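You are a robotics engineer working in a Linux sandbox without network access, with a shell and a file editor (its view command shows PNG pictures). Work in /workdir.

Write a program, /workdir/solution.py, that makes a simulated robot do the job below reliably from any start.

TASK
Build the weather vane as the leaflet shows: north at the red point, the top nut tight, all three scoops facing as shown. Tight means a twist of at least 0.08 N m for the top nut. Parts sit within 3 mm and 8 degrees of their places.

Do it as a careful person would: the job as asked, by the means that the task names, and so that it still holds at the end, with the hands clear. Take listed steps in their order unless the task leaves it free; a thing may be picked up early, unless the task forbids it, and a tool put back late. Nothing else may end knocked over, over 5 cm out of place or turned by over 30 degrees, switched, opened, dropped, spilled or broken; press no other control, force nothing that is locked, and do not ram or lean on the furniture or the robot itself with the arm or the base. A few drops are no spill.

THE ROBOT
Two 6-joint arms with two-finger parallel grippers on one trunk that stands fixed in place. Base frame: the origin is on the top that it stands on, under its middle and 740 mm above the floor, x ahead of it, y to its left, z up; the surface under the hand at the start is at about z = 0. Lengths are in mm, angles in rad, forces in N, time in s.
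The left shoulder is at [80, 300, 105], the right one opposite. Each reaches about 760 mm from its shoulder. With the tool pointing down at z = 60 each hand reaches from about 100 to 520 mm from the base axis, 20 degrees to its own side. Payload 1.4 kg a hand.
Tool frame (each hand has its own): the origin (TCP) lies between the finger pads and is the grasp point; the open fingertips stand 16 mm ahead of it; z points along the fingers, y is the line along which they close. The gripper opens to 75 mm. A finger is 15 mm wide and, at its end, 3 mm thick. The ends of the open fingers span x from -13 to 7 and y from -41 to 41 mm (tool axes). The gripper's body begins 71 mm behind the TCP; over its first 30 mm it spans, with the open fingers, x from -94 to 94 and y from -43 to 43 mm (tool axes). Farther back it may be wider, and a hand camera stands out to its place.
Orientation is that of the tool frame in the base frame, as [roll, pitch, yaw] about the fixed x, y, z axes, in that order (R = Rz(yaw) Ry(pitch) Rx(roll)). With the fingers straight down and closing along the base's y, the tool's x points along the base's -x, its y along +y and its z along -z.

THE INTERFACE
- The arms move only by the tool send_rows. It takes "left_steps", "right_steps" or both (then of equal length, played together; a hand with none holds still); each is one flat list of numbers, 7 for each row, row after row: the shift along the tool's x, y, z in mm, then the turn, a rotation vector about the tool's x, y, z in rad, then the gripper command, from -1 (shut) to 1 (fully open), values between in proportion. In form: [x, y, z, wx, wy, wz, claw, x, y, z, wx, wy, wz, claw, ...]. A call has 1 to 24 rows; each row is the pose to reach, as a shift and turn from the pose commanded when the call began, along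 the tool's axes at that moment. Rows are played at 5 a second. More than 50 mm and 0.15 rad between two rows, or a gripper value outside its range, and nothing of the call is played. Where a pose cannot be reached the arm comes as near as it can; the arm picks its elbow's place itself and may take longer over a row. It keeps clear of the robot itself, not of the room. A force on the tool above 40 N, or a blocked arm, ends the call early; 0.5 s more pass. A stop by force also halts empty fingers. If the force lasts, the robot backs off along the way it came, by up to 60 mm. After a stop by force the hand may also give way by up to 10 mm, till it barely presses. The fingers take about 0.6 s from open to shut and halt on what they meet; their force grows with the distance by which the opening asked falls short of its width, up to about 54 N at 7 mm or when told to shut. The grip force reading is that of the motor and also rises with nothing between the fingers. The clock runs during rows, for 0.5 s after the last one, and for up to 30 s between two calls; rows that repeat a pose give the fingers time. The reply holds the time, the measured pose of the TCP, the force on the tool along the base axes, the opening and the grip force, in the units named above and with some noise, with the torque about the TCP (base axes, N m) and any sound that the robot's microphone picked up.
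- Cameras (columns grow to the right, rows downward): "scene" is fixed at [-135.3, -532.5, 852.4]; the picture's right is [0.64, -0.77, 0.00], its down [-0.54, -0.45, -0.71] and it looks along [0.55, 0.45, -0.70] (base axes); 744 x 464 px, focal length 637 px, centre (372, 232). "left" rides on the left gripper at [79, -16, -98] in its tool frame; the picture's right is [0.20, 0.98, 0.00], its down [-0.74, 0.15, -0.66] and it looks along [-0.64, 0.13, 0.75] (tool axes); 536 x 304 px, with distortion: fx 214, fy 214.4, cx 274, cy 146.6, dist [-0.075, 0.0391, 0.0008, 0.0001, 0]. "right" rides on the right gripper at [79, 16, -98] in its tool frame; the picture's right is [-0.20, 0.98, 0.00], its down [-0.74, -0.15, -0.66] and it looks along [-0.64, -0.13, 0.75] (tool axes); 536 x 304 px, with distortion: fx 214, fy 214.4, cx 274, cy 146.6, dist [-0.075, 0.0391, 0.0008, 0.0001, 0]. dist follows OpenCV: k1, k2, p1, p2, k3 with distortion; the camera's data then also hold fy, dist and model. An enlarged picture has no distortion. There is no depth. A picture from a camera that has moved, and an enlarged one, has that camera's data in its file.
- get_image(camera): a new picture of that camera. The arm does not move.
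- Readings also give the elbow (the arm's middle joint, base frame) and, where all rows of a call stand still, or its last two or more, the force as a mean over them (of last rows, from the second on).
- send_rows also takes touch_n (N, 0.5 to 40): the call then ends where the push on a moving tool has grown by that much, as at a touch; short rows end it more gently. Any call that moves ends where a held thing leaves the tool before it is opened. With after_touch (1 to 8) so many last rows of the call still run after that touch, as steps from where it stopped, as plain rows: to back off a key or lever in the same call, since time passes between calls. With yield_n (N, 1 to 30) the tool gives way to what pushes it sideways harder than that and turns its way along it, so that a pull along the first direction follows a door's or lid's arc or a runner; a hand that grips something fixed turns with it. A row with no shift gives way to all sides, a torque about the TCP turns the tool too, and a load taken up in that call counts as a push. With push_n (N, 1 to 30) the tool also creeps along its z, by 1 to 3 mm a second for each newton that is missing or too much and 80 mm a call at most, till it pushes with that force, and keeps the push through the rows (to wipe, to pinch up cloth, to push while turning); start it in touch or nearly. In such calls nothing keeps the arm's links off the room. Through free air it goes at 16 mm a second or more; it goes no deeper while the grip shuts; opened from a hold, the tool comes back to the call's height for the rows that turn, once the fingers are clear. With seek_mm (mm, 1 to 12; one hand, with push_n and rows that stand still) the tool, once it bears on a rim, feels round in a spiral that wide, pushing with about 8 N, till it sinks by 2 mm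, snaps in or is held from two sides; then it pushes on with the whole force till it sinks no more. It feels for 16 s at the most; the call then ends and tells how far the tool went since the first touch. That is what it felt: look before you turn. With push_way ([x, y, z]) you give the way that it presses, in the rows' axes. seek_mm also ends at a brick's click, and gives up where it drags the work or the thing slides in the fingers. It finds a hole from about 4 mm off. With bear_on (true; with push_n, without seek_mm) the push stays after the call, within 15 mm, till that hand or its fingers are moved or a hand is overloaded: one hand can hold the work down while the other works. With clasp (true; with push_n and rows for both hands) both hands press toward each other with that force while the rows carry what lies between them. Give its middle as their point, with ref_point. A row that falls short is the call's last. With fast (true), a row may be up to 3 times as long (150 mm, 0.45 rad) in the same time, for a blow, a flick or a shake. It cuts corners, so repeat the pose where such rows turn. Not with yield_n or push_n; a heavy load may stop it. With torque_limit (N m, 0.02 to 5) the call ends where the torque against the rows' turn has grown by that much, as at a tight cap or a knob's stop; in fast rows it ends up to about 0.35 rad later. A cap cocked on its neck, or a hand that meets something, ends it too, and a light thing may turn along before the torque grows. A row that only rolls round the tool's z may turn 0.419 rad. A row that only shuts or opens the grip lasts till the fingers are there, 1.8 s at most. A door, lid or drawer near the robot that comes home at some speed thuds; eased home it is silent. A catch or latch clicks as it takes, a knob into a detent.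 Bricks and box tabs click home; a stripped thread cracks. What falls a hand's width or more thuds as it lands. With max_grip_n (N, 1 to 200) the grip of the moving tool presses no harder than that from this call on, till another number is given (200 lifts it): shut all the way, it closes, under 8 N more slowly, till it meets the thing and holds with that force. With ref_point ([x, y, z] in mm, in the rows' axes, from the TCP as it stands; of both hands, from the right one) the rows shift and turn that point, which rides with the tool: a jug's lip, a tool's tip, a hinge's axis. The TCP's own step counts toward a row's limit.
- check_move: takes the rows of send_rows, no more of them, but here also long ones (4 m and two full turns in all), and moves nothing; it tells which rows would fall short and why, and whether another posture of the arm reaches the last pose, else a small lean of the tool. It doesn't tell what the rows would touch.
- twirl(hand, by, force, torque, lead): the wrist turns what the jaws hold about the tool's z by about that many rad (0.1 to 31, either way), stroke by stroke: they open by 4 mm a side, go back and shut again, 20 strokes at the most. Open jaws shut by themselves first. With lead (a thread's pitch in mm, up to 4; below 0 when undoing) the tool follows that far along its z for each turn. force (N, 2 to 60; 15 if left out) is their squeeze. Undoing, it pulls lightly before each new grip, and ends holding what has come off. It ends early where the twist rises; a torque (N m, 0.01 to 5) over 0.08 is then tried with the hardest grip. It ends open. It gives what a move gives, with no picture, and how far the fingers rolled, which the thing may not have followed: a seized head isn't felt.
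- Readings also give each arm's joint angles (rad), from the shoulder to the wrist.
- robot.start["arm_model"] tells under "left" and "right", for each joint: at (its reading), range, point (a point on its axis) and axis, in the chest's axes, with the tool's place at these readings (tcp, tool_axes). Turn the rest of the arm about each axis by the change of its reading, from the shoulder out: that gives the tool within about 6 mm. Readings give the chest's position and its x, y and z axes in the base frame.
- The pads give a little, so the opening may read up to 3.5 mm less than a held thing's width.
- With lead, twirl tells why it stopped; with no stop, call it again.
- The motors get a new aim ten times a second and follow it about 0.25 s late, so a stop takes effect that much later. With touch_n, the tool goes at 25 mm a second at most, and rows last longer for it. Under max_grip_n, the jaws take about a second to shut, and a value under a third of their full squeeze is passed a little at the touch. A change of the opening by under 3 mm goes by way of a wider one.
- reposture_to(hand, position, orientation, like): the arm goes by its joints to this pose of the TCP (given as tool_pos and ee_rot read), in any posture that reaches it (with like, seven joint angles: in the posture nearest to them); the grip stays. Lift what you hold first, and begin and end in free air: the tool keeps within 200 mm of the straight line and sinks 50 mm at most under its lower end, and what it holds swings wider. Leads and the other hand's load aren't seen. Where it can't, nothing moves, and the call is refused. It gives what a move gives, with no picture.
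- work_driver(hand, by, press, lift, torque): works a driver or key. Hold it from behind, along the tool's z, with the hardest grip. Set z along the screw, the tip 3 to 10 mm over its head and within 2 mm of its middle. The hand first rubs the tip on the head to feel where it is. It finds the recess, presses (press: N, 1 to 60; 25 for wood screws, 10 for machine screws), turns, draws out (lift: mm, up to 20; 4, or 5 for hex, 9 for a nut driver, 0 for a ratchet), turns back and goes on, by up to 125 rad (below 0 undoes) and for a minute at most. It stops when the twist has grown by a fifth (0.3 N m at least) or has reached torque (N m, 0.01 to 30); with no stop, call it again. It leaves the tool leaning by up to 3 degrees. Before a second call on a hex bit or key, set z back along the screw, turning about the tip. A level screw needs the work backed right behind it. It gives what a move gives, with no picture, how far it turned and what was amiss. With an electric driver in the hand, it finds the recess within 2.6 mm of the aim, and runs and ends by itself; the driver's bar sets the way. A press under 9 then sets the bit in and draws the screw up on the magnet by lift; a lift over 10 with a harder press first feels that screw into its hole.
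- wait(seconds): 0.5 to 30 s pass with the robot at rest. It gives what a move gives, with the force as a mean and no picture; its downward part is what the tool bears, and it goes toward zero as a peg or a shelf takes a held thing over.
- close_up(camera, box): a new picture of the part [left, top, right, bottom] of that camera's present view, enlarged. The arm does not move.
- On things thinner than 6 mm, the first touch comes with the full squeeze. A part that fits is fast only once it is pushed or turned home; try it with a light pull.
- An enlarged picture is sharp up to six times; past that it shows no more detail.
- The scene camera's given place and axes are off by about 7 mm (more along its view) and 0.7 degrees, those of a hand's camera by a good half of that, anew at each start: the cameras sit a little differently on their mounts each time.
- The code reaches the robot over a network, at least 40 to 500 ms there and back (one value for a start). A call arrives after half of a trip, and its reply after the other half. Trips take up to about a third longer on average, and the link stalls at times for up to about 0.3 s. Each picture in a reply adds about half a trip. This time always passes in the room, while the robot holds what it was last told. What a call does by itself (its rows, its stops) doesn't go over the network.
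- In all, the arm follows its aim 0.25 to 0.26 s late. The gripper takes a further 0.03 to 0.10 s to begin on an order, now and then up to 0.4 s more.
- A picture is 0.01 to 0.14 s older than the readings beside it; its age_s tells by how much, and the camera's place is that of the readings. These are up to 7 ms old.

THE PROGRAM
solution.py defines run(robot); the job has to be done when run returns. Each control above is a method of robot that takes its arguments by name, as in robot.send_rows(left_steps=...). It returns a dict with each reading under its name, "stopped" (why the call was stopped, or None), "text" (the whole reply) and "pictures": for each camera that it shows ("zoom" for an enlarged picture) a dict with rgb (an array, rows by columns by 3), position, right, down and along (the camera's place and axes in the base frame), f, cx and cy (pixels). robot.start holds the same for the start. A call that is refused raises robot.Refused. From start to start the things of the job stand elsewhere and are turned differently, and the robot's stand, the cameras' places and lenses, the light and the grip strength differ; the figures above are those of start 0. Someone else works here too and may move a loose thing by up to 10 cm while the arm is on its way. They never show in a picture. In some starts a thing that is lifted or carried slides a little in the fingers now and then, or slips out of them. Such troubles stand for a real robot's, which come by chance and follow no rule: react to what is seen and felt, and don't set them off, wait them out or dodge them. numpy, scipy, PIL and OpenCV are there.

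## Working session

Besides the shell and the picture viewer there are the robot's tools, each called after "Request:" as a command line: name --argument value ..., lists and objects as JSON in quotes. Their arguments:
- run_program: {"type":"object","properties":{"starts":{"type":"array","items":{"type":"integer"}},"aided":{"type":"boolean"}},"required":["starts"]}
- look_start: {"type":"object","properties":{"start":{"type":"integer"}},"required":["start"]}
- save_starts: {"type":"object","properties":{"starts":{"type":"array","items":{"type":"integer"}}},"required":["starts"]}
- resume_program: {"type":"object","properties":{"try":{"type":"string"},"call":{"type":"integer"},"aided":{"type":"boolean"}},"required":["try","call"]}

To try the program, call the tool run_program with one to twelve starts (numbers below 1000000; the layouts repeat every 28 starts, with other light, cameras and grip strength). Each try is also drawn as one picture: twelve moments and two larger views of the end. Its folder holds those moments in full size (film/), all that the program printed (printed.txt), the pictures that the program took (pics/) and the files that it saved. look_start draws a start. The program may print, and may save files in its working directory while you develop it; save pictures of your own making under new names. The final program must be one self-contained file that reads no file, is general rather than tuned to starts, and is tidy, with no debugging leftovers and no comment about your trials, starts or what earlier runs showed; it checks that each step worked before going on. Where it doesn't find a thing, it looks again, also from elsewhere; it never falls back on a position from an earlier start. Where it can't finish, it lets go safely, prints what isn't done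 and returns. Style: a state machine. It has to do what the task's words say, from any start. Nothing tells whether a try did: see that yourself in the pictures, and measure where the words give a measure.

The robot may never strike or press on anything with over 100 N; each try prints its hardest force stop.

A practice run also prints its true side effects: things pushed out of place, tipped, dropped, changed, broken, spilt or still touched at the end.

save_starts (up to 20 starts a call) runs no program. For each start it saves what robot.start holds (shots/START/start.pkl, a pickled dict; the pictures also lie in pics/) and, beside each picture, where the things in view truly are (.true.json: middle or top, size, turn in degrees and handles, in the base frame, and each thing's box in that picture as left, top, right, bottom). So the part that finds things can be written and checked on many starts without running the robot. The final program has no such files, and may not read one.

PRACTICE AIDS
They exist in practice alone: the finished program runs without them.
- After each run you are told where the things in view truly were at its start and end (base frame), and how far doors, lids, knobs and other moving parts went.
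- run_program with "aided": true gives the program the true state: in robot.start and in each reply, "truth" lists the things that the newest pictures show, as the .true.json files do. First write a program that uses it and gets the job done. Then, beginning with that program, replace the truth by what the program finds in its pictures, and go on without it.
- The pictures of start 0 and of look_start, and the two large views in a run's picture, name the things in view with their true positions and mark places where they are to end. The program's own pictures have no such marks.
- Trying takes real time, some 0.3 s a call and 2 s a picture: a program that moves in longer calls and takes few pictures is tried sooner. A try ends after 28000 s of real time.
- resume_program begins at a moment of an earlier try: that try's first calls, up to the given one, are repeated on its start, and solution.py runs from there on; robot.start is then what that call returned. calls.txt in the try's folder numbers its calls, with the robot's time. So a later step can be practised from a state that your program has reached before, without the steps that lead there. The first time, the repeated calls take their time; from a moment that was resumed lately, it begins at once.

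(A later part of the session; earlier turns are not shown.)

Request:
run_program --starts '[0]'

```text
start 0: the program ran to its end; ended at 37 s after 45 calls; force stops 0; side effects: none; picture: runs/004_start0/film.png
truly, at the start (base frame, mm): north sign middle [465.0, 250.0, 38.0], turned -90.0 degrees; east sign middle [465.0, 390.0, 38.0], turned -90.0 degrees; south sign middle [465.0, 180.0, 38.0], turned -90.0 degrees; west sign middle [465.0, 320.0, 38.0], turned -90.0 degrees; mast sleeve middle [369.0, 196.0, 44.0], turned -12.0 degrees; wind arrow middle [186.0, 103.0, 34.0], turned 103.0 degrees; three-armed wheel middle [553.0, -355.0, 18.0], turned 7.0 degrees; wind scoop middle [317.0, -227.0, 19.0], turned 78.0 degrees; wind scoop middle [361.0, -262.0, 19.0], turned 117.0 degrees; wind scoop middle [402.0, -390.0, 19.0], turned 91.0 degrees; top nut middle [210.0, -149.0, 22.0], turned -34.0 degrees; tennis ball middle [357.0, 515.0, 33.0], turned 96.0 degrees; weather vane leaflet middle [661.0, 218.0, 133.0], turned -88.0 degrees; grey play board middle [360.0, 0.0, 16.0], turned -90.0 degrees; compass base middle [320.0, 0.0, 90.0], turned -90.0 degrees
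truly, at the end (base frame, mm): north sign middle [465.0, 250.0, 38.0], turned -90.0 degrees; east sign middle [465.0, 390.0, 38.0], turned -90.0 degrees; south sign middle [465.0, 180.0, 38.0], turned -90.0 degrees; west sign middle [465.0, 320.0, 38.0], turned -90.0 degrees; mast sleeve middle [369.0, 196.0, 44.0], turned -12.0 degrees; wind arrow middle [186.0, 103.0, 34.0], turned 103.0 degrees; three-armed wheel middle [553.0, -355.0, 18.0], turned 7.0 degrees; wind scoop middle [317.0, -227.0, 19.0], turned 78.0 degrees; wind scoop middle [361.0, -262.0, 19.0], turned 117.0 degrees; wind scoop middle [402.0, -390.0, 19.0], turned 91.0 degrees; top nut middle [210.0, -149.0, 22.0], turned -34.0 degrees; compass base middle [320.0, 0.0, 90.0], turned -90.0 degrees; grey play board middle [360.0, 0.0, 16.0], turned -90.0 degrees; weather vane leaflet middle [661.0, 218.0, 133.0], turned -88.0 degrees; tennis ball middle [357.0, 515.0, 33.0], turned 96.0 degrees
1] [-3.14, 0.003, 2.342] [-0.5, 1.2, -0.4] [0.738, 0.321, 0.0, 1.389, 1.426, 1.569, -0.063] 74.9 None []
[0, -1, 0] 24.7 [291.7, 91.7, 140.1] [-3.14, 0.005, 2.342] [0.1, 0.5, -1.1] [0.74, 0.321, 0.0, 1.389, 1.426, 1.569, -0.059] 74.9 None []
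[0, -1, 0] 25.5 [291.3, 91.2, 140.1] [-3.14, 0.005, 2.342] [-1.3, 0.2, -0.3] [0.742, 0.321, 0.0, 1.389, 1.426, 1.569, -0.058] 74.9 None []
[0, -1, 0] 26.4 [290.7, 90.3, 140.2] [-3.14, 0.005, 2.342] [-1.2, 0.5, -0.3] [0.745, 0.321, 0.0, 1.389, 1.426, 1.569, -0.054] 74.9 None []
[0, 0, 1] 27.3 [290.4, 89.8, 140.2] [-3.14, 0.005, 2.342] [-1.1, 0.3, 0.7] [0.745, 0.321, 0.0, 1.389, 1.426, 1.569, -0.054] 74.9 None []
[0, 0, 1] 28.1 [290.2, 89.6, 140.0] [-3.14, 0.005, 2.342] [1.1, 0.4, 0.9] [0.747, 0.321, 0.0, 1.389, 1.424, 1.569, -0.052] 74.9 None []
[0, 0, 1] 29.0 [289.6, 90.5, 137.9] [-3.14, 0.002, 2.342] [1.7, 0.2, 1.0] [0.747, 0.321, 0.0, 1.398, 1.421, 1.569, -0.052] 74.9 None []
[0, 0, 1] 29.8 [290.0, 90.0, 137.7] [-3.14, 0.003, 2.342] [-0.4, -0.2, 0.6] [0.747, 0.323, 0.0, 1.398, 1.419, 1.569, -0.052] 74.9 None []
[0, 0, 1] 30.7 [289.9, 89.9, 136.5] [-3.14, 0.002, 2.342] [0.1, 0.2, 0.8] [0.747, 0.321, 0.0, 1.403, 1.414, 1.569, -0.052] 74.9 None []
[0, 0, 1] 31.5 [289.8, 90.2, 135.4] [-3.14, 0.002, 2.342] [1.9, -2.4, 2.0] [0.747, 0.321, 0.0, 1.408, 1.41, 1.569, -0.052] 74.9 None []
[0, 0, -1] 32.4 [289.7, 90.2, 135.4] [-3.14, 0.002, 2.342] [0.4, -0.2, 0.5] [0.747, 0.321, 0.0, 1.408, 1.41, 1.569, -0.052] 74.9 None []
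[0, 0, -1] 33.2 [289.6, 90.3, 135.4] [-3.14, 0.0, 2.342] [-0.1, -0.2, 0.1] [0.747, 0.321, 0.0, 1.408, 1.41, 1.569, -0.052] 74.9 None []
[0, 0, -1] 34.1 [289.4, 90.2, 136.5] [-3.14, 0.0, 2.342] [-3.4, 3.2, -2.9] [0.747, 0.323, 0.0, 1.405, 1.415, 1.569, -0.052] 74.9 None []
[0, 0, -1] 35.0 [289.7, 90.3, 137.1] [-3.14, 0.0, 2.342] [-5.1, 4.5, -3.2] [0.747, 0.323, 0.0, 1.401, 1.417, 1.569, -0.052] 74.9 None []
[0, 0, -1] 35.8 [289.5, 90.0, 138.1] [-3.14, 0.0, 2.342] [-2.6, 2.5, -2.0] [0.747, 0.323, 0.0, 1.398, 1.421, 1.569, -0.052] 74.9 None []
[0, 0, -1] 36.7 [289.6, 90.4, 139.0] [-3.14, 0.002, 2.342] [-0.1, 0.6, -1.9] [0.747, 0.321, 0.0, 1.393, 1.426, 1.569, -0.052] 74.9 None []
taken ['stopped', 'text', 'taken', 'pictures']
1.93 times; it has an f, cx and cy of its own {'position': array([221.5, 134.4, 236.4]), 'right': array([ 0.5601,  0.8284, -0.0029]), 'down': array([ 0.6268, -0.4216,  0.6553]), 'along': array([ 0.5416, -0.3688, -0.7554]), 'f': 412.2, 'cx': 267.9, 'cy': 294.3, 'age_s': 0.041} (306, 536, 3)
```

```bash
cd /workdir; d=$(ls -d runs/* | tail -1); cut -c1-260 $d/printed.txt; ls $d/pics | wc -l; ls $d/pics | tail
```

```text
0.0 [396.5, 296.2, 116.9] [-3.138, -0.014, 3.142] [-0.7, -0.8, 0.4] [0.009, 0.438, 0.0, 1.323, 1.395, 1.567, 0.009] 74.9 None ['scene', 'right', 'left']
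left hand would fall short: row 1 (row 1: joint 4 at its end (1 is at the shoulder); short by 267.0 mm and 0.0 rad; no clear posture reaches the last pose from here) ['stopped', 'text', 'left hand would fall short', 'pictures']
every row is in reach
clock: 1.1
left_tool_pos: [396.5, 295.9, 116.9]
left_ee_rot: [-3.136, -0.014, 3.142]
left_contact_force: [-0.6, 0.4, 0.3]
left_mean force: [0.31, -0.15, 0.2]
left_wrist_torque: [-0.02, -0.01, -0.02]
left_grip_width: 74.9
left_gripper_force: 0.1
left_joint angles: [0.009, 0.438, 0.0, 1.323, 1.395, 1.566, 0.009]
left_elbow: [192.1, 299.0, 344.1]
right_tool_pos: [394.7, -296.9, 122.7]
right_ee_rot: [3.138, -0.031, 3.14]
right_contact_force: [0.3, 0.3, 0.0]
right_mean force: [-0.02, 0.13, -0.11]
right_wrist_torque: [0.02, -0.03, 0.01]
right_grip_width: 74.9
right_gripper_force: 0.1
right_joint angles: [0.007, 0.449, 0.0, 1.288, 1.436, 1.567, 0.009]
right_elbow: [195.0, -299.1, 343.0]
left joints allow a turn about the tool's z of: [2.094, -2.094]
chest position: [0.0, 0.1, 105.0]
chest axes: [[1.0, 0.0, 0.0], [0.0, 1.0, 0.0], [0.0, 0.0, 1.0]]
['stopped', 'text', 'clock', 'left_tool_pos', 'left_ee_rot', 'left_contact_force', 'left_mean force', 'left_wrist_torque', 'left_grip_width', 'left_gripper_force', 'left_joint angles', 'left_elbow', 'right_tool_pos', 'right_ee_rot', 'right_contact_force', 'rig
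1.1 [396.5, 295.9, 116.9] [-3.136, -0.014, 3.142] [-0.6, 0.4, 0.3] [0.009, 0.438, 0.0, 1.323, 1.395, 1.566, 0.009] 74.9 None []
clock: 2.4
left_tool_pos: [293.2, 88.1, 138.3]
left_ee_rot: [-3.136, 0.014, 2.346]
left_contact_force: [3.2, -3.3, 3.2]
left_wrist_torque: [-0.01, -0.05, 0.06]
left_grip_width: 74.9
left_gripper_force: 0.1
left_joint angles: [0.742, 0.326, 0.0, 1.388, 1.414, 1.564, -0.054]
left_elbow: [137.0, 229.0, 355.0]
right_tool_pos: [394.7, -297.0, 122.7]
right_ee_rot: [3.138, -0.031, 3.14]
right_contact_force: [0.2, 0.3, 0.1]
right_wrist_torque: [-0.01, 0.03, -0.04]
right_grip_width: 74.9
right_gripper_force: 0.0
right_joint angles: [0.007, 0.449, 0.0, 1.288, 1.436, 1.567, 0.009]
right_elbow: [195.0, -299.1, 343.0]
chest position: [0.0, 0.1, 105.0]
chest axes: [[1.0, 0.0, 0.0], [0.0, 1.0, 0.0], [0.0, 0.0, 1.0]]
2.4 [293.2, 88.1, 138.3] [-3.136, 0.014, 2.346] [3.2, -3.3, 3.2] [0.742, 0.326, 0.0, 1.388, 1.414, 1.564, -0.054] 74.9 None []
3.6 [290.7, 89.0, 138.7] [-3.136, 0.003, 2.344] [-0.3, 0.1, -0.6] [0.745, 0.328, 0.0, 1.388, 1.424, 1.564, -0.054] 74.9 None []
4.7 [290.7, 89.0, 138.7] [-3.136, 0.003, 2.344] [0.6, 1.0, 0.3] [0.745, 0.328, 0.0, 1.388, 1.424, 1.564, -0.054] 74.9 None []
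5.9 [290.7, 89.0, 138.7] [-3.136, 0.003, 2.344] [0.0, -0.1, -1.0] [0.745, 0.328, 0.0, 1.388, 1.424, 1.564, -0.054] 74.9 None []
[1, 0, 0] 6.7 [290.4, 89.1, 138.6] [-3.136, 0.003, 2.342] [1.6, -1.2, 0.9] [0.745, 0.326, 0.0, 1.389, 1.422, 1.564, -0.052] 74.9 None []
[1, 0, 0] 7.6 [289.6, 89.8, 139.3] [-3.136, 0.003, 2.342] [0.9, -1.6, 0.5] [0.745, 0.321, 0.0, 1.395, 1.424, 1.564, -0.054] 74.9 None []
[1, 0, 0] 8.4 [289.1, 91.4, 138.7] [-3.136, 0.0, 2.344] [2.4, -2.3, 0.9] [0.744, 0.318, 0.0, 1.4, 1.422, 1.564, -0.054] 74.9 None []
[1, 0, 0] 9.3 [287.8, 92.2, 139.0] [-3.135, 0.0, 2.342] [1.5, -0.6, 1.8] [0.745, 0.312, 0.0, 1.407, 1.422, 1.564, -0.054] 74.9 None []
[1, 0, 0] 10.2 [287.1, 93.0, 139.4] [-3.14, 0.0, 2.344] [2.8, -2.3, 1.1] [0.745, 0.309, 0.0, 1.41, 1.422, 1.569, -0.052] 74.9 None []
[1, 0, 0] 11.0 [286.4, 93.6, 139.4] [-3.14, -0.002, 2.344] [1.2, -1.5, 1.2] [0.745, 0.305, 0.0, 1.414, 1.422, 1.569, -0.052] 74.9 None []
[-1, 0, 0] 11.9 [286.3, 93.6, 139.4] [-3.14, -0.002, 2.342] [-0.1, -0.5, 0.4] [0.747, 0.307, 0.0, 1.414, 1.424, 1.569, -0.052] 74.9 None []
[-1, 0, 0] 12.7 [286.5, 93.3, 139.7] [-3.14, -0.002, 2.342] [-1.3, 1.1, -0.7] [0.747, 0.307, 0.0, 1.412, 1.424, 1.569, -0.052] 74.9 None []
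[-1, 0, 0] 13.6 [287.5, 92.5, 140.1] [-3.14, 0.002, 2.344] [-1.3, 0.8, -0.4] [0.745, 0.309, 0.0, 1.407, 1.424, 1.569, -0.052] 74.9 None []
[-1, 0, 0] 14.4 [287.6, 92.1, 140.7] [-3.14, 0.003, 2.342] [-2.2, 1.2, -1.0] [0.747, 0.309, 0.0, 1.403, 1.424, 1.569, -0.052] 74.9 None []
[-1, 0, 0] 15.3 [288.7, 90.9, 139.8] [-3.14, 0.002, 2.342] [-1.0, 0.7, -0.2] [0.747, 0.316, 0.0, 1.398, 1.424, 1.569, -0.052] 74.9 None []
[-1, 0, 0] 16.1 [289.7, 89.8, 140.0] [-3.14, 0.003, 2.342] [-0.6, 1.1, -0.6] [0.747, 0.321, 0.0, 1.391, 1.426, 1.569, -0.052] 74.9 None []
[0, 1, 0] 17.0 [290.0, 90.1, 140.1] [-3.14, 0.003, 2.344] [-0.2, 0.8, -0.9] [0.745, 0.321, 0.0, 1.391, 1.426, 1.569, -0.052] 74.9 None []
[0, 1, 0] 17.9 [290.7, 90.6, 139.8] [-3.14, 0.003, 2.344] [-1.5, 0.8, -0.6] [0.744, 0.321, 0.0, 1.391, 1.426, 1.569, -0.054] 74.9 None []
[0, 1, 0] 18.7 [291.0, 90.9, 139.8] [-3.14, 0.003, 2.344] [-1.3, 0.4, -0.4] [0.742, 0.321, 0.0, 1.391, 1.426, 1.569, -0.054] 74.9 None []
[0, 1, 0] 19.6 [291.0, 91.3, 140.0] [-3.14, 0.003, 2.344] [-1.7, 1.1, -1.2] [0.742, 0.321, 0.0, 1.389, 1.426, 1.569, -0.056] 74.9 None []
[0, 1, 0] 20.4 [292.2, 92.4, 140.2] [-3.14, 0.003, 2.344] [0.6, -1.3, 1.2] [0.737, 0.321, 0.0, 1.389, 1.426, 1.569, -0.061] 74.9 None []
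[0, 1, 0] 21.3 [293.0, 93.0, 140.1] [-3.14, 0.003, 2.344] [-1.9, 0.9, -1.3] [0.735, 0.323, 0.0, 1.389, 1.426, 1.569, -0.063] 74.9 None []
[0, -1, 0] 22.1 [292.8, 92.8, 140.1] [-3.14, 0.003, 2.344] [-1.7, 0.8, -1.8] [0.735, 0.321, 0.0, 1.389, 1.426, 1.569, -0.063] 74.9 None []
[0, -1, 0] 23.0 [292.4, 92.4, 140.1] [-3.14, 0.003, 2.342] [-1.7, 1.4, -0.6] [0.737, 0.321, 0.0, 1.389, 1.426, 1.569, -0.063] 74.9 None []
[0, -1, 0] 23.8 [292.2, 92.2, 140.1] [-3.14, 0.003, 2.342] [-0.5, 1.2, -0.4] [0.738, 0.321, 0.0, 1.389, 1.426, 1.569, -0.063] 74.9 None []
[0, -1, 0] 24.7 [291.7, 91.7, 140.1] [-3.14, 0.005, 2.342] [0.1, 0.5, -1.1] [0.74, 0.321, 0.0, 1.389, 1.426, 1.569, -0.059] 74.9 None []
[0, -1, 0] 25.5 [291.3, 91.2, 140.1] [-3.14, 0.005, 2.342] [-1.3, 0.2, -0.3] [0.742, 0.321, 0.0, 1.389, 1.426, 1.569, -0.058] 74.9 None []
[0, -1, 0] 26.4 [290.7, 90.3, 140.2] [-3.14, 0.005, 2.342] [-1.2, 0.5, -0.3] [0.745, 0.321, 0.0, 1.389, 1.426, 1.569, -0.054] 74.9 None []
[0, 0, 1] 27.3 [290.4, 89.8, 140.2] [-3.14, 0.005, 2.342] [-1.1, 0.3, 0.7] [0.745, 0.321, 0.0, 1.389, 1.426, 1.569, -0.054] 74.9 None []
[0, 0, 1] 28.1 [290.2, 89.6, 140.0] [-3.14, 0.005, 2.342] [1.1, 0.4, 0.9] [0.747, 0.321, 0.0, 1.389, 1.424, 1.569, -0.052] 74.9 None []
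[0, 0, 1] 29.0 [289.6, 90.5, 137.9] [-3.14, 0.002, 2.342] [1.7, 0.2, 1.0] [0.747, 0.321, 0.0, 1.398, 1.421, 1.569, -0.052] 74.9 None []
[0, 0, 1] 29.8 [290.0, 90.0, 137.7] [-3.14, 0.003, 2.342] [-0.4, -0.2, 0.6] [0.747, 0.323, 0.0, 1.398, 1.419, 1.569, -0.052] 74.9 None []
[0, 0, 1] 30.7 [289.9, 89.9, 136.5] [-3.14, 0.002, 2.342] [0.1, 0.2, 0.8] [0.747, 0.321, 0.0, 1.403, 1.414, 1.569, -0.052] 74.9 None []
[0, 0, 1] 31.5 [289.8, 90.2, 135.4] [-3.14, 0.002, 2.342] [1.9, -2.4, 2.0] [0.747, 0.321, 0.0, 1.408, 1.41, 1.569, -0.052] 74.9 None []
[0, 0, -1] 32.4 [289.7, 90.2, 135.4] [-3.14, 0.002, 2.342] [0.4, -0.2, 0.5] [0.747, 0.321, 0.0, 1.408, 1.41, 1.569, -0.052] 74.9 None []
[0, 0, -1] 33.2 [289.6, 90.3, 135.4] [-3.14, 0.0, 2.342] [-0.1, -0.2, 0.1] [0.747, 0.321, 0.0, 1.408, 1.41, 1.569, -0.052] 74.9 None []
[0, 0, -1] 34.1 [289.4, 90.2, 136.5] [-3.14, 0.0, 2.342] [-3.4, 3.2, -2.9] [0.747, 0.323, 0.0, 1.405, 1.415, 1.569, -0.052] 74.9 None []
[0, 0, -1] 35.0 [289.7, 90.3, 137.1] [-3.14, 0.0, 2.342] [-5.1, 4.5, -3.2] [0.747, 0.323, 0.0, 1.401, 1.417, 1.569, -0.052] 74.9 None []
[0, 0, -1] 35.8 [289.5, 90.0, 138.1] [-3.14, 0.0, 2.342] [-2.6, 2.5, -2.0] [0.747, 0.323, 0.0, 1.398, 1.421, 1.569, -0.052] 74.9 None []
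[0, 0, -1] 36.7 [289.6, 90.4, 139.0] [-3.14, 0.002, 2.342] [-0.1, 0.6, -1.9] [0.747, 0.321, 0.0, 1.393, 1.426, 1.569, -0.052] 74.9 None []
taken ['stopped', 'text', 'taken', 'pictures']
1.93 times; it has an f, cx and cy of its own {'position': array([221.5, 134.4, 236.4]), 'right': array([ 0.5601,  0.8284, -0.0029]), 'down': array([ 0.6268, -0.4216,  0.6553]), 'along': array([ 0.5416, -0.3688, -0.7554]), 'f': 412.2, 'cx': 267.9, 'cy': 294.3,
10
000_left.json
000_left.png
000_right.json
000_right.png
000_scene.json
000_scene.png
051_left.json
051_left.png
052_zoom.json
052_zoom.png
```

```bash
cd /workdir
cat > solution.py <<'E'
import numpy as np, time, pickle
from scipy.spatial.transform import Rotation as Ro
def rot(v): return Ro.from_rotvec(v).as_matrix()
D=np.diag([-1.,1,-1])
def proj(p,X):
    d=np.array(X)-p['position']; return p['cx']+p['f']*(d@p['right'])/(d@p['along']),p['cy']+p['f']*(d@p['down'])/(d@p['along'])
def run(robot):
    sc=robot.start['pictures']['scene']; log=[]
    def zoom(X,w):
        u,v=proj(sc,X); h=w*464/744
        u=np.clip(u,w/2,744-w/2); v=np.clip(v,h/2,464-h/2)
        return robot.close_up(camera='scene',box=[int(u-w/2),int(v-h/2),int(u+w/2),int(v+h/2)])
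    for yaw,g in((0.0,1),(1.57,1),(1.57,-1),(-1.57,1)):
        R=rot([0,0,yaw])@D
        robot.reposture_to(hand='right',position=[330,-400,110],orientation=list(Ro.from_matrix(R).as_euler('xyz')))
        r=robot.send_rows(right_steps=[0,0,0,0,0,0,g]*5)
        z=zoom([330,-400,190],400)
        w=robot.get_image(camera='right')
        log.append((r,z,w))
    pickle.dump(log,open('grip.pkl','wb'))
E
```

```text
(no output)
```

Request:
run_program --starts '[1]'

```text
start 1: the program ran to its end; ended at 13 s after 16 calls; force stops 0; side effects: none; picture: runs/005_start1/film.png
truly, at the start (base frame, mm): north sign middle [465.0, 200.0, 38.0], turned -90.0 degrees; east sign middle [465.0, 340.0, 38.0], turned -90.0 degrees; south sign middle [465.0, 130.0, 38.0], turned -90.0 degrees; west sign middle [465.0, 270.0, 38.0], turned -90.0 degrees; mast sleeve middle [384.0, -163.0, 44.0], turned 46.0 degrees; wind arrow middle [521.0, 237.0, 34.0], turned -104.0 degrees; three-armed wheel middle [299.0, -310.0, 21.0], turned -91.0 degrees; wind scoop middle [564.0, -245.0, 29.0], turned 151.0 degrees; wind scoop middle [493.0, -339.0, 24.0], turned 140.0 degrees; wind scoop middle [538.0, -469.0, 29.0], turned -118.0 degrees; top nut middle [433.0, -135.0, 22.0], turned 153.0 degrees; tennis ball middle [365.0, 475.0, 33.0], turned 88.0 degrees; grey play board middle [360.0, -50.0, 16.0], turned -90.0 degrees; compass base middle [320.0, -50.0, 90.0], turned -90.0 degrees; weather vane leaflet middle [660.0, 150.0, 133.0], turned -90.0 degrees
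truly, at the end (base frame, mm): north sign middle [465.0, 200.0, 38.0], turned -90.0 degrees; east sign middle [465.0, 340.0, 38.0], turned -90.0 degrees; south sign middle [465.0, 130.0, 38.0], turned -90.0 degrees; west sign middle [465.0, 270.0, 38.0], turned -90.0 degrees; mast sleeve middle [384.0, -163.0, 44.0], turned 46.0 degrees; wind arrow middle [521.0, 237.0, 34.0], turned -104.0 degrees; three-armed wheel middle [299.0, -310.0, 21.0], turned -91.0 degrees; wind scoop middle [564.0, -245.0, 29.0], turned 151.0 degrees; wind scoop middle [493.0, -339.0, 24.0], turned 140.0 degrees; wind scoop middle [538.0, -469.0, 29.0], turned -118.0 degrees; top nut middle [433.0, -135.0, 22.0], turned 153.0 degrees; tennis ball middle [365.0, 475.0, 33.0], turned 88.0 degrees; weather vane leaflet middle [660.0, 150.0, 133.0], turned -90.0 degrees; compass base middle [320.0, -50.0, 90.0], turned -90.0 degrees; grey play board middle [360.0, -50.0, 16.0], turned -90.0 degrees
```

```bash
cd /workdir; d=$(ls -d runs/* | tail -1); ls $d; python3 - $d <<'E'
import pickle,sys,numpy as np,cv2
from scipy.spatial.transform import Rotation as Ro
log=pickle.load(open(sys.argv[1]+'/grip.pkl','rb'))
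ims=[]
def proj(p,X):
    d=np.array(X)-p['position']; return int(p['cx']+p['f']*(d@p['right'])/(d@p['along'])),int(p['cy']+p['f']*(d@p['down'])/(d@p['along']))
for k,(r,z,w) in enumerate(log):
    p=z['pictures']['zoom']; im=np.clip((p['rgb']/255.)**0.55*255,0,255).astype(np.uint8).copy()
    R=Ro.from_euler('xyz',r['right_ee_rot']).as_matrix(); t=np.array(r['right_tool_pos'])
    for a in range(-100,101,20):
        for c in range(-240,21,20):
            X=[a,0,c] if k==0 else [0,a,c]
            cv2.circle(im,proj(p,t+R@X),2 if a==0 or c==0 else 1,(255,0,0) if a==0 or c==0 else (0,255,0),-1)
    ims.append(im[:,150:600])
cv2.imwrite('tmp/a.png',np.hstack(ims)[:,:,::-1])
E
```

```text
calls.txt
film
film.png
grip.pkl
pics
printed.txt
solution.py
```

View /workdir/tmp/a.png

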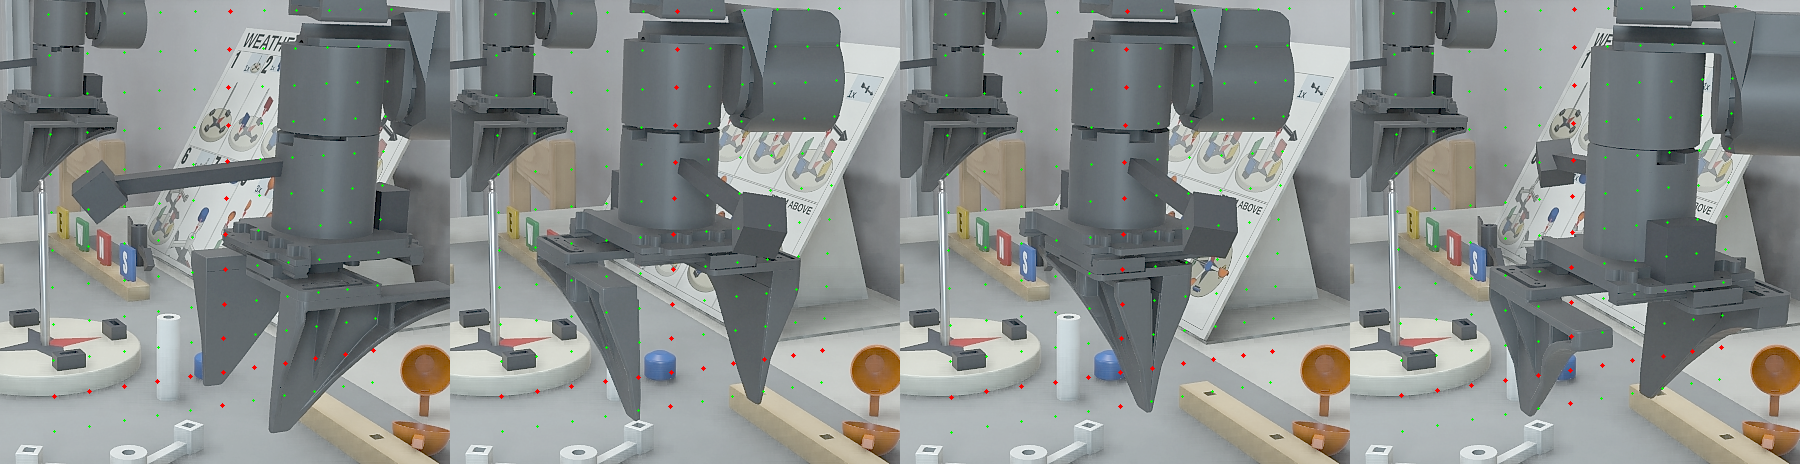

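```bash
cd /workdir
cat > solution.py <<'E'
import numpy as np, time, pickle
def proj(p,X):
    d=np.array(X)-p['position']; return p['cx']+p['f']*(d@p['right'])/(d@p['along']),p['cy']+p['f']*(d@p['down'])/(d@p['along'])
def run(robot):
    sc=robot.start['pictures']['scene']; log=[]
    def zoom(X,w):
        u,v=proj(sc,X); h=w*464/744
        if not(0<u<744 and 0<v<464): return None
        u=np.clip(u,w/2,744-w/2); v=np.clip(v,h/2,464-h/2)
        return robot.close_up(camera='scene',box=[int(u-w/2),int(v-h/2),int(u+w/2),int(v+h/2)])['pictures']['zoom']
    t0=time.time()
    for t in robot.start['truth']:
        c=np.array(t['centre']); w=124
        if t['name'] in('tennis ball','grey play board','east sign','west sign','south sign'): continue
        if 'leaflet' in t['name']: c=c+[-20,-165,-60]
        if 'base' in t['name']:
            log.append((t,zoom(c-[0,0,60],180))); c=c+[0,0,50]
        if 'arrow' in t['name']: w=150
        log.append((t,zoom(c,w)))
    print(time.time()-t0,len(log))
    pickle.dump(log,open('parts.pkl','wb'))
E
```

```text
(no output)
```

Request:
run_program --starts '[12,27,15,18]' --aided true

```text
start 12: the program ran to its end; ended at 1 s after 11 calls; force stops 0; side effects: none; picture: runs/006_start12/film.png
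truly, at the start (base frame, mm): north sign middle [465.0, 250.0, 38.0], turned -90.0 degrees; east sign middle [465.0, 390.0, 38.0], turned -90.0 degrees; south sign middle [465.0, 180.0, 38.0], turned -90.0 degrees; west sign middle [465.0, 320.0, 38.0], turned -90.0 degrees; mast sleeve middle [515.0, 266.0, 44.0], turned 13.0 degrees; wind arrow middle [329.0, 371.0, 34.0], turned -179.0 degrees; three-armed wheel middle [299.0, -335.0, 21.0], turned 46.0 degrees; wind scoop middle [565.0, -68.0, 9.0], turned 76.0 degrees; wind scoop middle [556.0, -260.0, 29.0], turned 140.0 degrees; wind scoop middle [488.0, -340.0, 25.0], turned 75.0 degrees; top nut middle [332.0, -172.0, 22.0], turned -14.0 degrees; tennis ball middle [366.0, 521.0, 33.0], turned 94.0 degrees; weather vane leaflet middle [651.0, 190.0, 133.0], turned -91.0 degrees; grey play board middle [360.0, 0.0, 16.0], turned -90.0 degrees; compass base middle [320.0, 0.0, 90.0], turned -90.0 degrees
truly, at the end (base frame, mm): north sign middle [465.0, 250.0, 38.0], turned -90.0 degrees; east sign middle [465.0, 390.0, 38.0], turned -90.0 degrees; south sign middle [465.0, 180.0, 38.0], turned -90.0 degrees; west sign middle [465.0, 320.0, 38.0], turned -90.0 degrees; mast sleeve middle [515.0, 266.0, 44.0], turned 13.0 degrees; wind arrow middle [329.0, 371.0, 34.0], turned -179.0 degrees; three-armed wheel middle [299.0, -335.0, 21.0], turned 46.0 degrees; wind scoop middle [565.0, -68.0, 9.0], turned 76.0 degrees; wind scoop middle [556.0, -260.0, 29.0], turned 140.0 degrees; wind scoop middle [488.0, -340.0, 25.0], turned 75.0 degrees; top nut middle [332.0, -172.0, 22.0], turned -14.0 degrees; tennis ball middle [366.0, 521.0, 33.0], turned 94.0 degrees; weather vane leaflet middle [651.0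, 190.0, 133.0], turned -91.0 degrees; grey play board middle [360.0, 0.0, 16.0], turned -90.0 degrees; compass base middle [320.0, 0.0, 90.0], turned -90.0 degrees
9.24214506149292 11

start 27: the program ran to its end; ended at 4 s after 11 calls; force stops 0; side effects: none; picture: runs/006_start27/film.png
truly, at the start (base frame, mm): north sign middle [465.0, 300.0, 38.0], turned -90.0 degrees; east sign middle [465.0, 440.0, 38.0], turned -90.0 degrees; south sign middle [465.0, 230.0, 38.0], turned -90.0 degrees; west sign middle [465.0, 370.0, 38.0], turned -90.0 degrees; mast sleeve middle [193.0, 112.0, 44.0], turned -178.0 degrees; wind arrow middle [300.0, 357.0, 34.0], turned 105.0 degrees; three-armed wheel middle [212.0, -244.0, 21.0], turned 165.0 degrees; wind scoop middle [557.0, -127.0, 8.0], turned -139.0 degrees; wind scoop middle [497.0, -222.0, 19.0], turned 36.0 degrees; wind scoop middle [559.0, -285.0, 29.0], turned -174.0 degrees; top nut middle [239.0, -73.0, 22.0], turned -47.0 degrees; weather vane leaflet middle [653.0, 258.0, 133.0], turned -88.0 degrees; grey play board middle [360.0, 50.0, 16.0], turned -90.0 degrees; compass base middle [320.0, 50.0, 90.0], turned -90.0 degrees; tennis ball middle [369.0, 560.0, 33.0], turned 84.0 degrees
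truly, at the end (base frame, mm): north sign middle [465.0, 300.0, 38.0], turned -90.0 degrees; east sign middle [465.0, 440.0, 38.0], turned -90.0 degrees; south sign middle [465.0, 230.0, 38.0], turned -90.0 degrees; west sign middle [465.0, 370.0, 38.0], turned -90.0 degrees; mast sleeve middle [193.0, 112.0, 44.0], turned -178.0 degrees; wind arrow middle [300.0, 357.0, 34.0], turned 105.0 degrees; three-armed wheel middle [212.0, -244.0, 21.0], turned 165.0 degrees; wind scoop middle [557.0, -127.0, 8.0], turned -139.0 degrees; wind scoop middle [497.0, -222.0, 19.0], turned 36.0 degrees; wind scoop middle [559.0, -285.0, 29.0], turned -174.0 degrees; top nut middle [239.0, -73.0, 22.0], turned -47.0 degrees; weather vane leaflet middle [653.0, 258.0, 133.0], turned -88.0 degrees; grey play board middle [360.0, 50.0, 16.0], turned -90.0 degrees; compass base middle [320.0, 50.0, 90.0], turned -90.0 degrees; tennis ball middle [369.0, 560.0, 33.0], turned 84.0 degrees
11.929012060165405 11

start 15: the program ran to its end; ended at 4 s after 10 calls; force stops 0; side effects: none; picture: runs/006_start15/film.png
truly, at the start (base frame, mm): north sign middle [465.0, 300.0, 38.0], turned -90.0 degrees; east sign middle [465.0, 440.0, 38.0], turned -90.0 degrees; south sign middle [465.0, 230.0, 38.0], turned -90.0 degrees; west sign middle [465.0, 370.0, 38.0], turned -90.0 degrees; mast sleeve middle [519.0, 376.0, 44.0], turned -126.0 degrees; wind arrow middle [483.0, 99.0, 34.0], turned -57.0 degrees; three-armed wheel middle [263.0, -245.0, 21.0], turned 132.0 degrees; wind scoop middle [546.0, -144.0, 29.0], turned -57.0 degrees; wind scoop middle [486.0, -191.0, 25.0], turned 121.0 degrees; wind scoop middle [474.0, -384.0, 19.0], turned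 119.0 degrees; top nut middle [225.0, -119.0, 22.0], turned 29.0 degrees; tennis ball middle [342.0, 564.0, 33.0], turned 90.0 degrees; grey play board middle [360.0, 50.0, 16.0], turned -90.0 degrees; compass base middle [320.0, 50.0, 90.0], turned -90.0 degrees
truly, at the end (base frame, mm): north sign middle [465.0, 300.0, 38.0], turned -90.0 degrees; east sign middle [465.0, 440.0, 38.0], turned -90.0 degrees; south sign middle [465.0, 230.0, 38.0], turned -90.0 degrees; west sign middle [465.0, 370.0, 38.0], turned -90.0 degrees; mast sleeve middle [519.0, 376.0, 44.0], turned -126.0 degrees; wind arrow middle [483.0, 99.0, 34.0], turned -57.0 degrees; three-armed wheel middle [263.0, -245.0, 21.0], turned 132.0 degrees; wind scoop middle [546.0, -144.0, 29.0], turned -57.0 degrees; wind scoop middle [486.0, -191.0, 25.0], turned 121.0 degrees; wind scoop middle [474.0, -384.0, 19.0], turned 119.0 degrees; top nut middle [225.0, -119.0, 22.0], turned 29.0 degrees; tennis ball middle [342.0, 564.0, 33.0], turned 90.0 degrees; grey play board middle [360.0, 50.0, 16.0], turned -90.0 degrees; compass base middle [320.0, 50.0, 90.0], turned -90.0 degrees
9.702191829681396 10

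start 18: the program ran to its end; ended at 2 s after 10 calls; force stops 0; side effects: none; picture: runs/006_start18/film.png
truly, at the start (base frame, mm): north sign middle [465.0, 400.0, 38.0], turned -90.0 degrees; east sign middle [465.0, 540.0, 38.0], turned -90.0 degrees; south sign middle [465.0, 330.0, 38.0], turned -90.0 degrees; west sign middle [465.0, 470.0, 38.0], turned -90.0 degrees; mast sleeve middle [523.0, 384.0, 44.0], turned -124.0 degrees; wind arrow middle [355.0, 517.0, 34.0], turned -118.0 degrees; three-armed wheel middle [265.0, -207.0, 21.0], turned -134.0 degrees; wind scoop middle [538.0, -36.0, 17.0], turned -134.0 degrees; wind scoop middle [411.0, -112.0, 19.0], turned -35.0 degrees; wind scoop middle [412.0, -299.0, 17.0], turned 170.0 degrees; top nut middle [303.0, -43.0, 22.0], turned 175.0 degrees; tennis ball middle [339.0, 668.0, 33.0], turned 98.0 degrees; compass base middle [320.0, 150.0, 90.0], turned -90.0 degrees; grey play board middle [360.0, 150.0, 16.0], turned -90.0 degrees
truly, at the end (base frame, mm): north sign middle [465.0, 400.0, 38.0], turned -90.0 degrees; east sign middle [465.0, 540.0, 38.0], turned -90.0 degrees; south sign middle [465.0, 330.0, 38.0], turned -90.0 degrees; west sign middle [465.0, 470.0, 38.0], turned -90.0 degrees; mast sleeve middle [523.0, 384.0, 44.0], turned -124.0 degrees; wind arrow middle [355.0, 517.0, 34.0], turned -118.0 degrees; three-armed wheel middle [265.0, -207.0, 21.0], turned -134.0 degrees; wind scoop middle [538.0, -36.0, 17.0], turned -134.0 degrees; wind scoop middle [411.0, -112.0, 19.0], turned -35.0 degrees; wind scoop middle [412.0, -299.0, 17.0], turned 170.0 degrees; top nut middle [303.0, -43.0, 22.0], turned 175.0 degrees; tennis ball middle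 [339.0, 668.0, 33.0], turned 98.0 degrees; compass base middle [320.0, 150.0, 90.0], turned -90.0 degrees; grey play board middle [360.0, 150.0, 16.0], turned -90.0 degrees
8.664211511611938 10
```

```bash
cd /workdir; ls runs; python3 - <<'E'
import pickle,glob,cv2,numpy as np
for d in sorted(glob.glob('runs/*/parts.pkl')):
    log=[x for x in pickle.load(open(d,'rb')) if x[1] is not None]
    ims=[cv2.putText(cv2.resize(p['rgb'],(496,309),interpolation=cv2.INTER_AREA),f"{i} {t['name']}",(5,15),0,0.5,(255,0,0)) for i,(t,p) in enumerate(log)]
    while len(ims)%4: ims.append(ims[0]*0)
    cv2.imwrite('tmp/p_'+d.split('/')[1].split('_')[1]+'.png',np.vstack([np.hstack(ims[i:i+4]) for i in range(0,len(ims),4)])[:,:,::-1])
E
```

```text
003_start3
004_start0
005_start1
006_start12
006_start15
006_start18
006_start27
```

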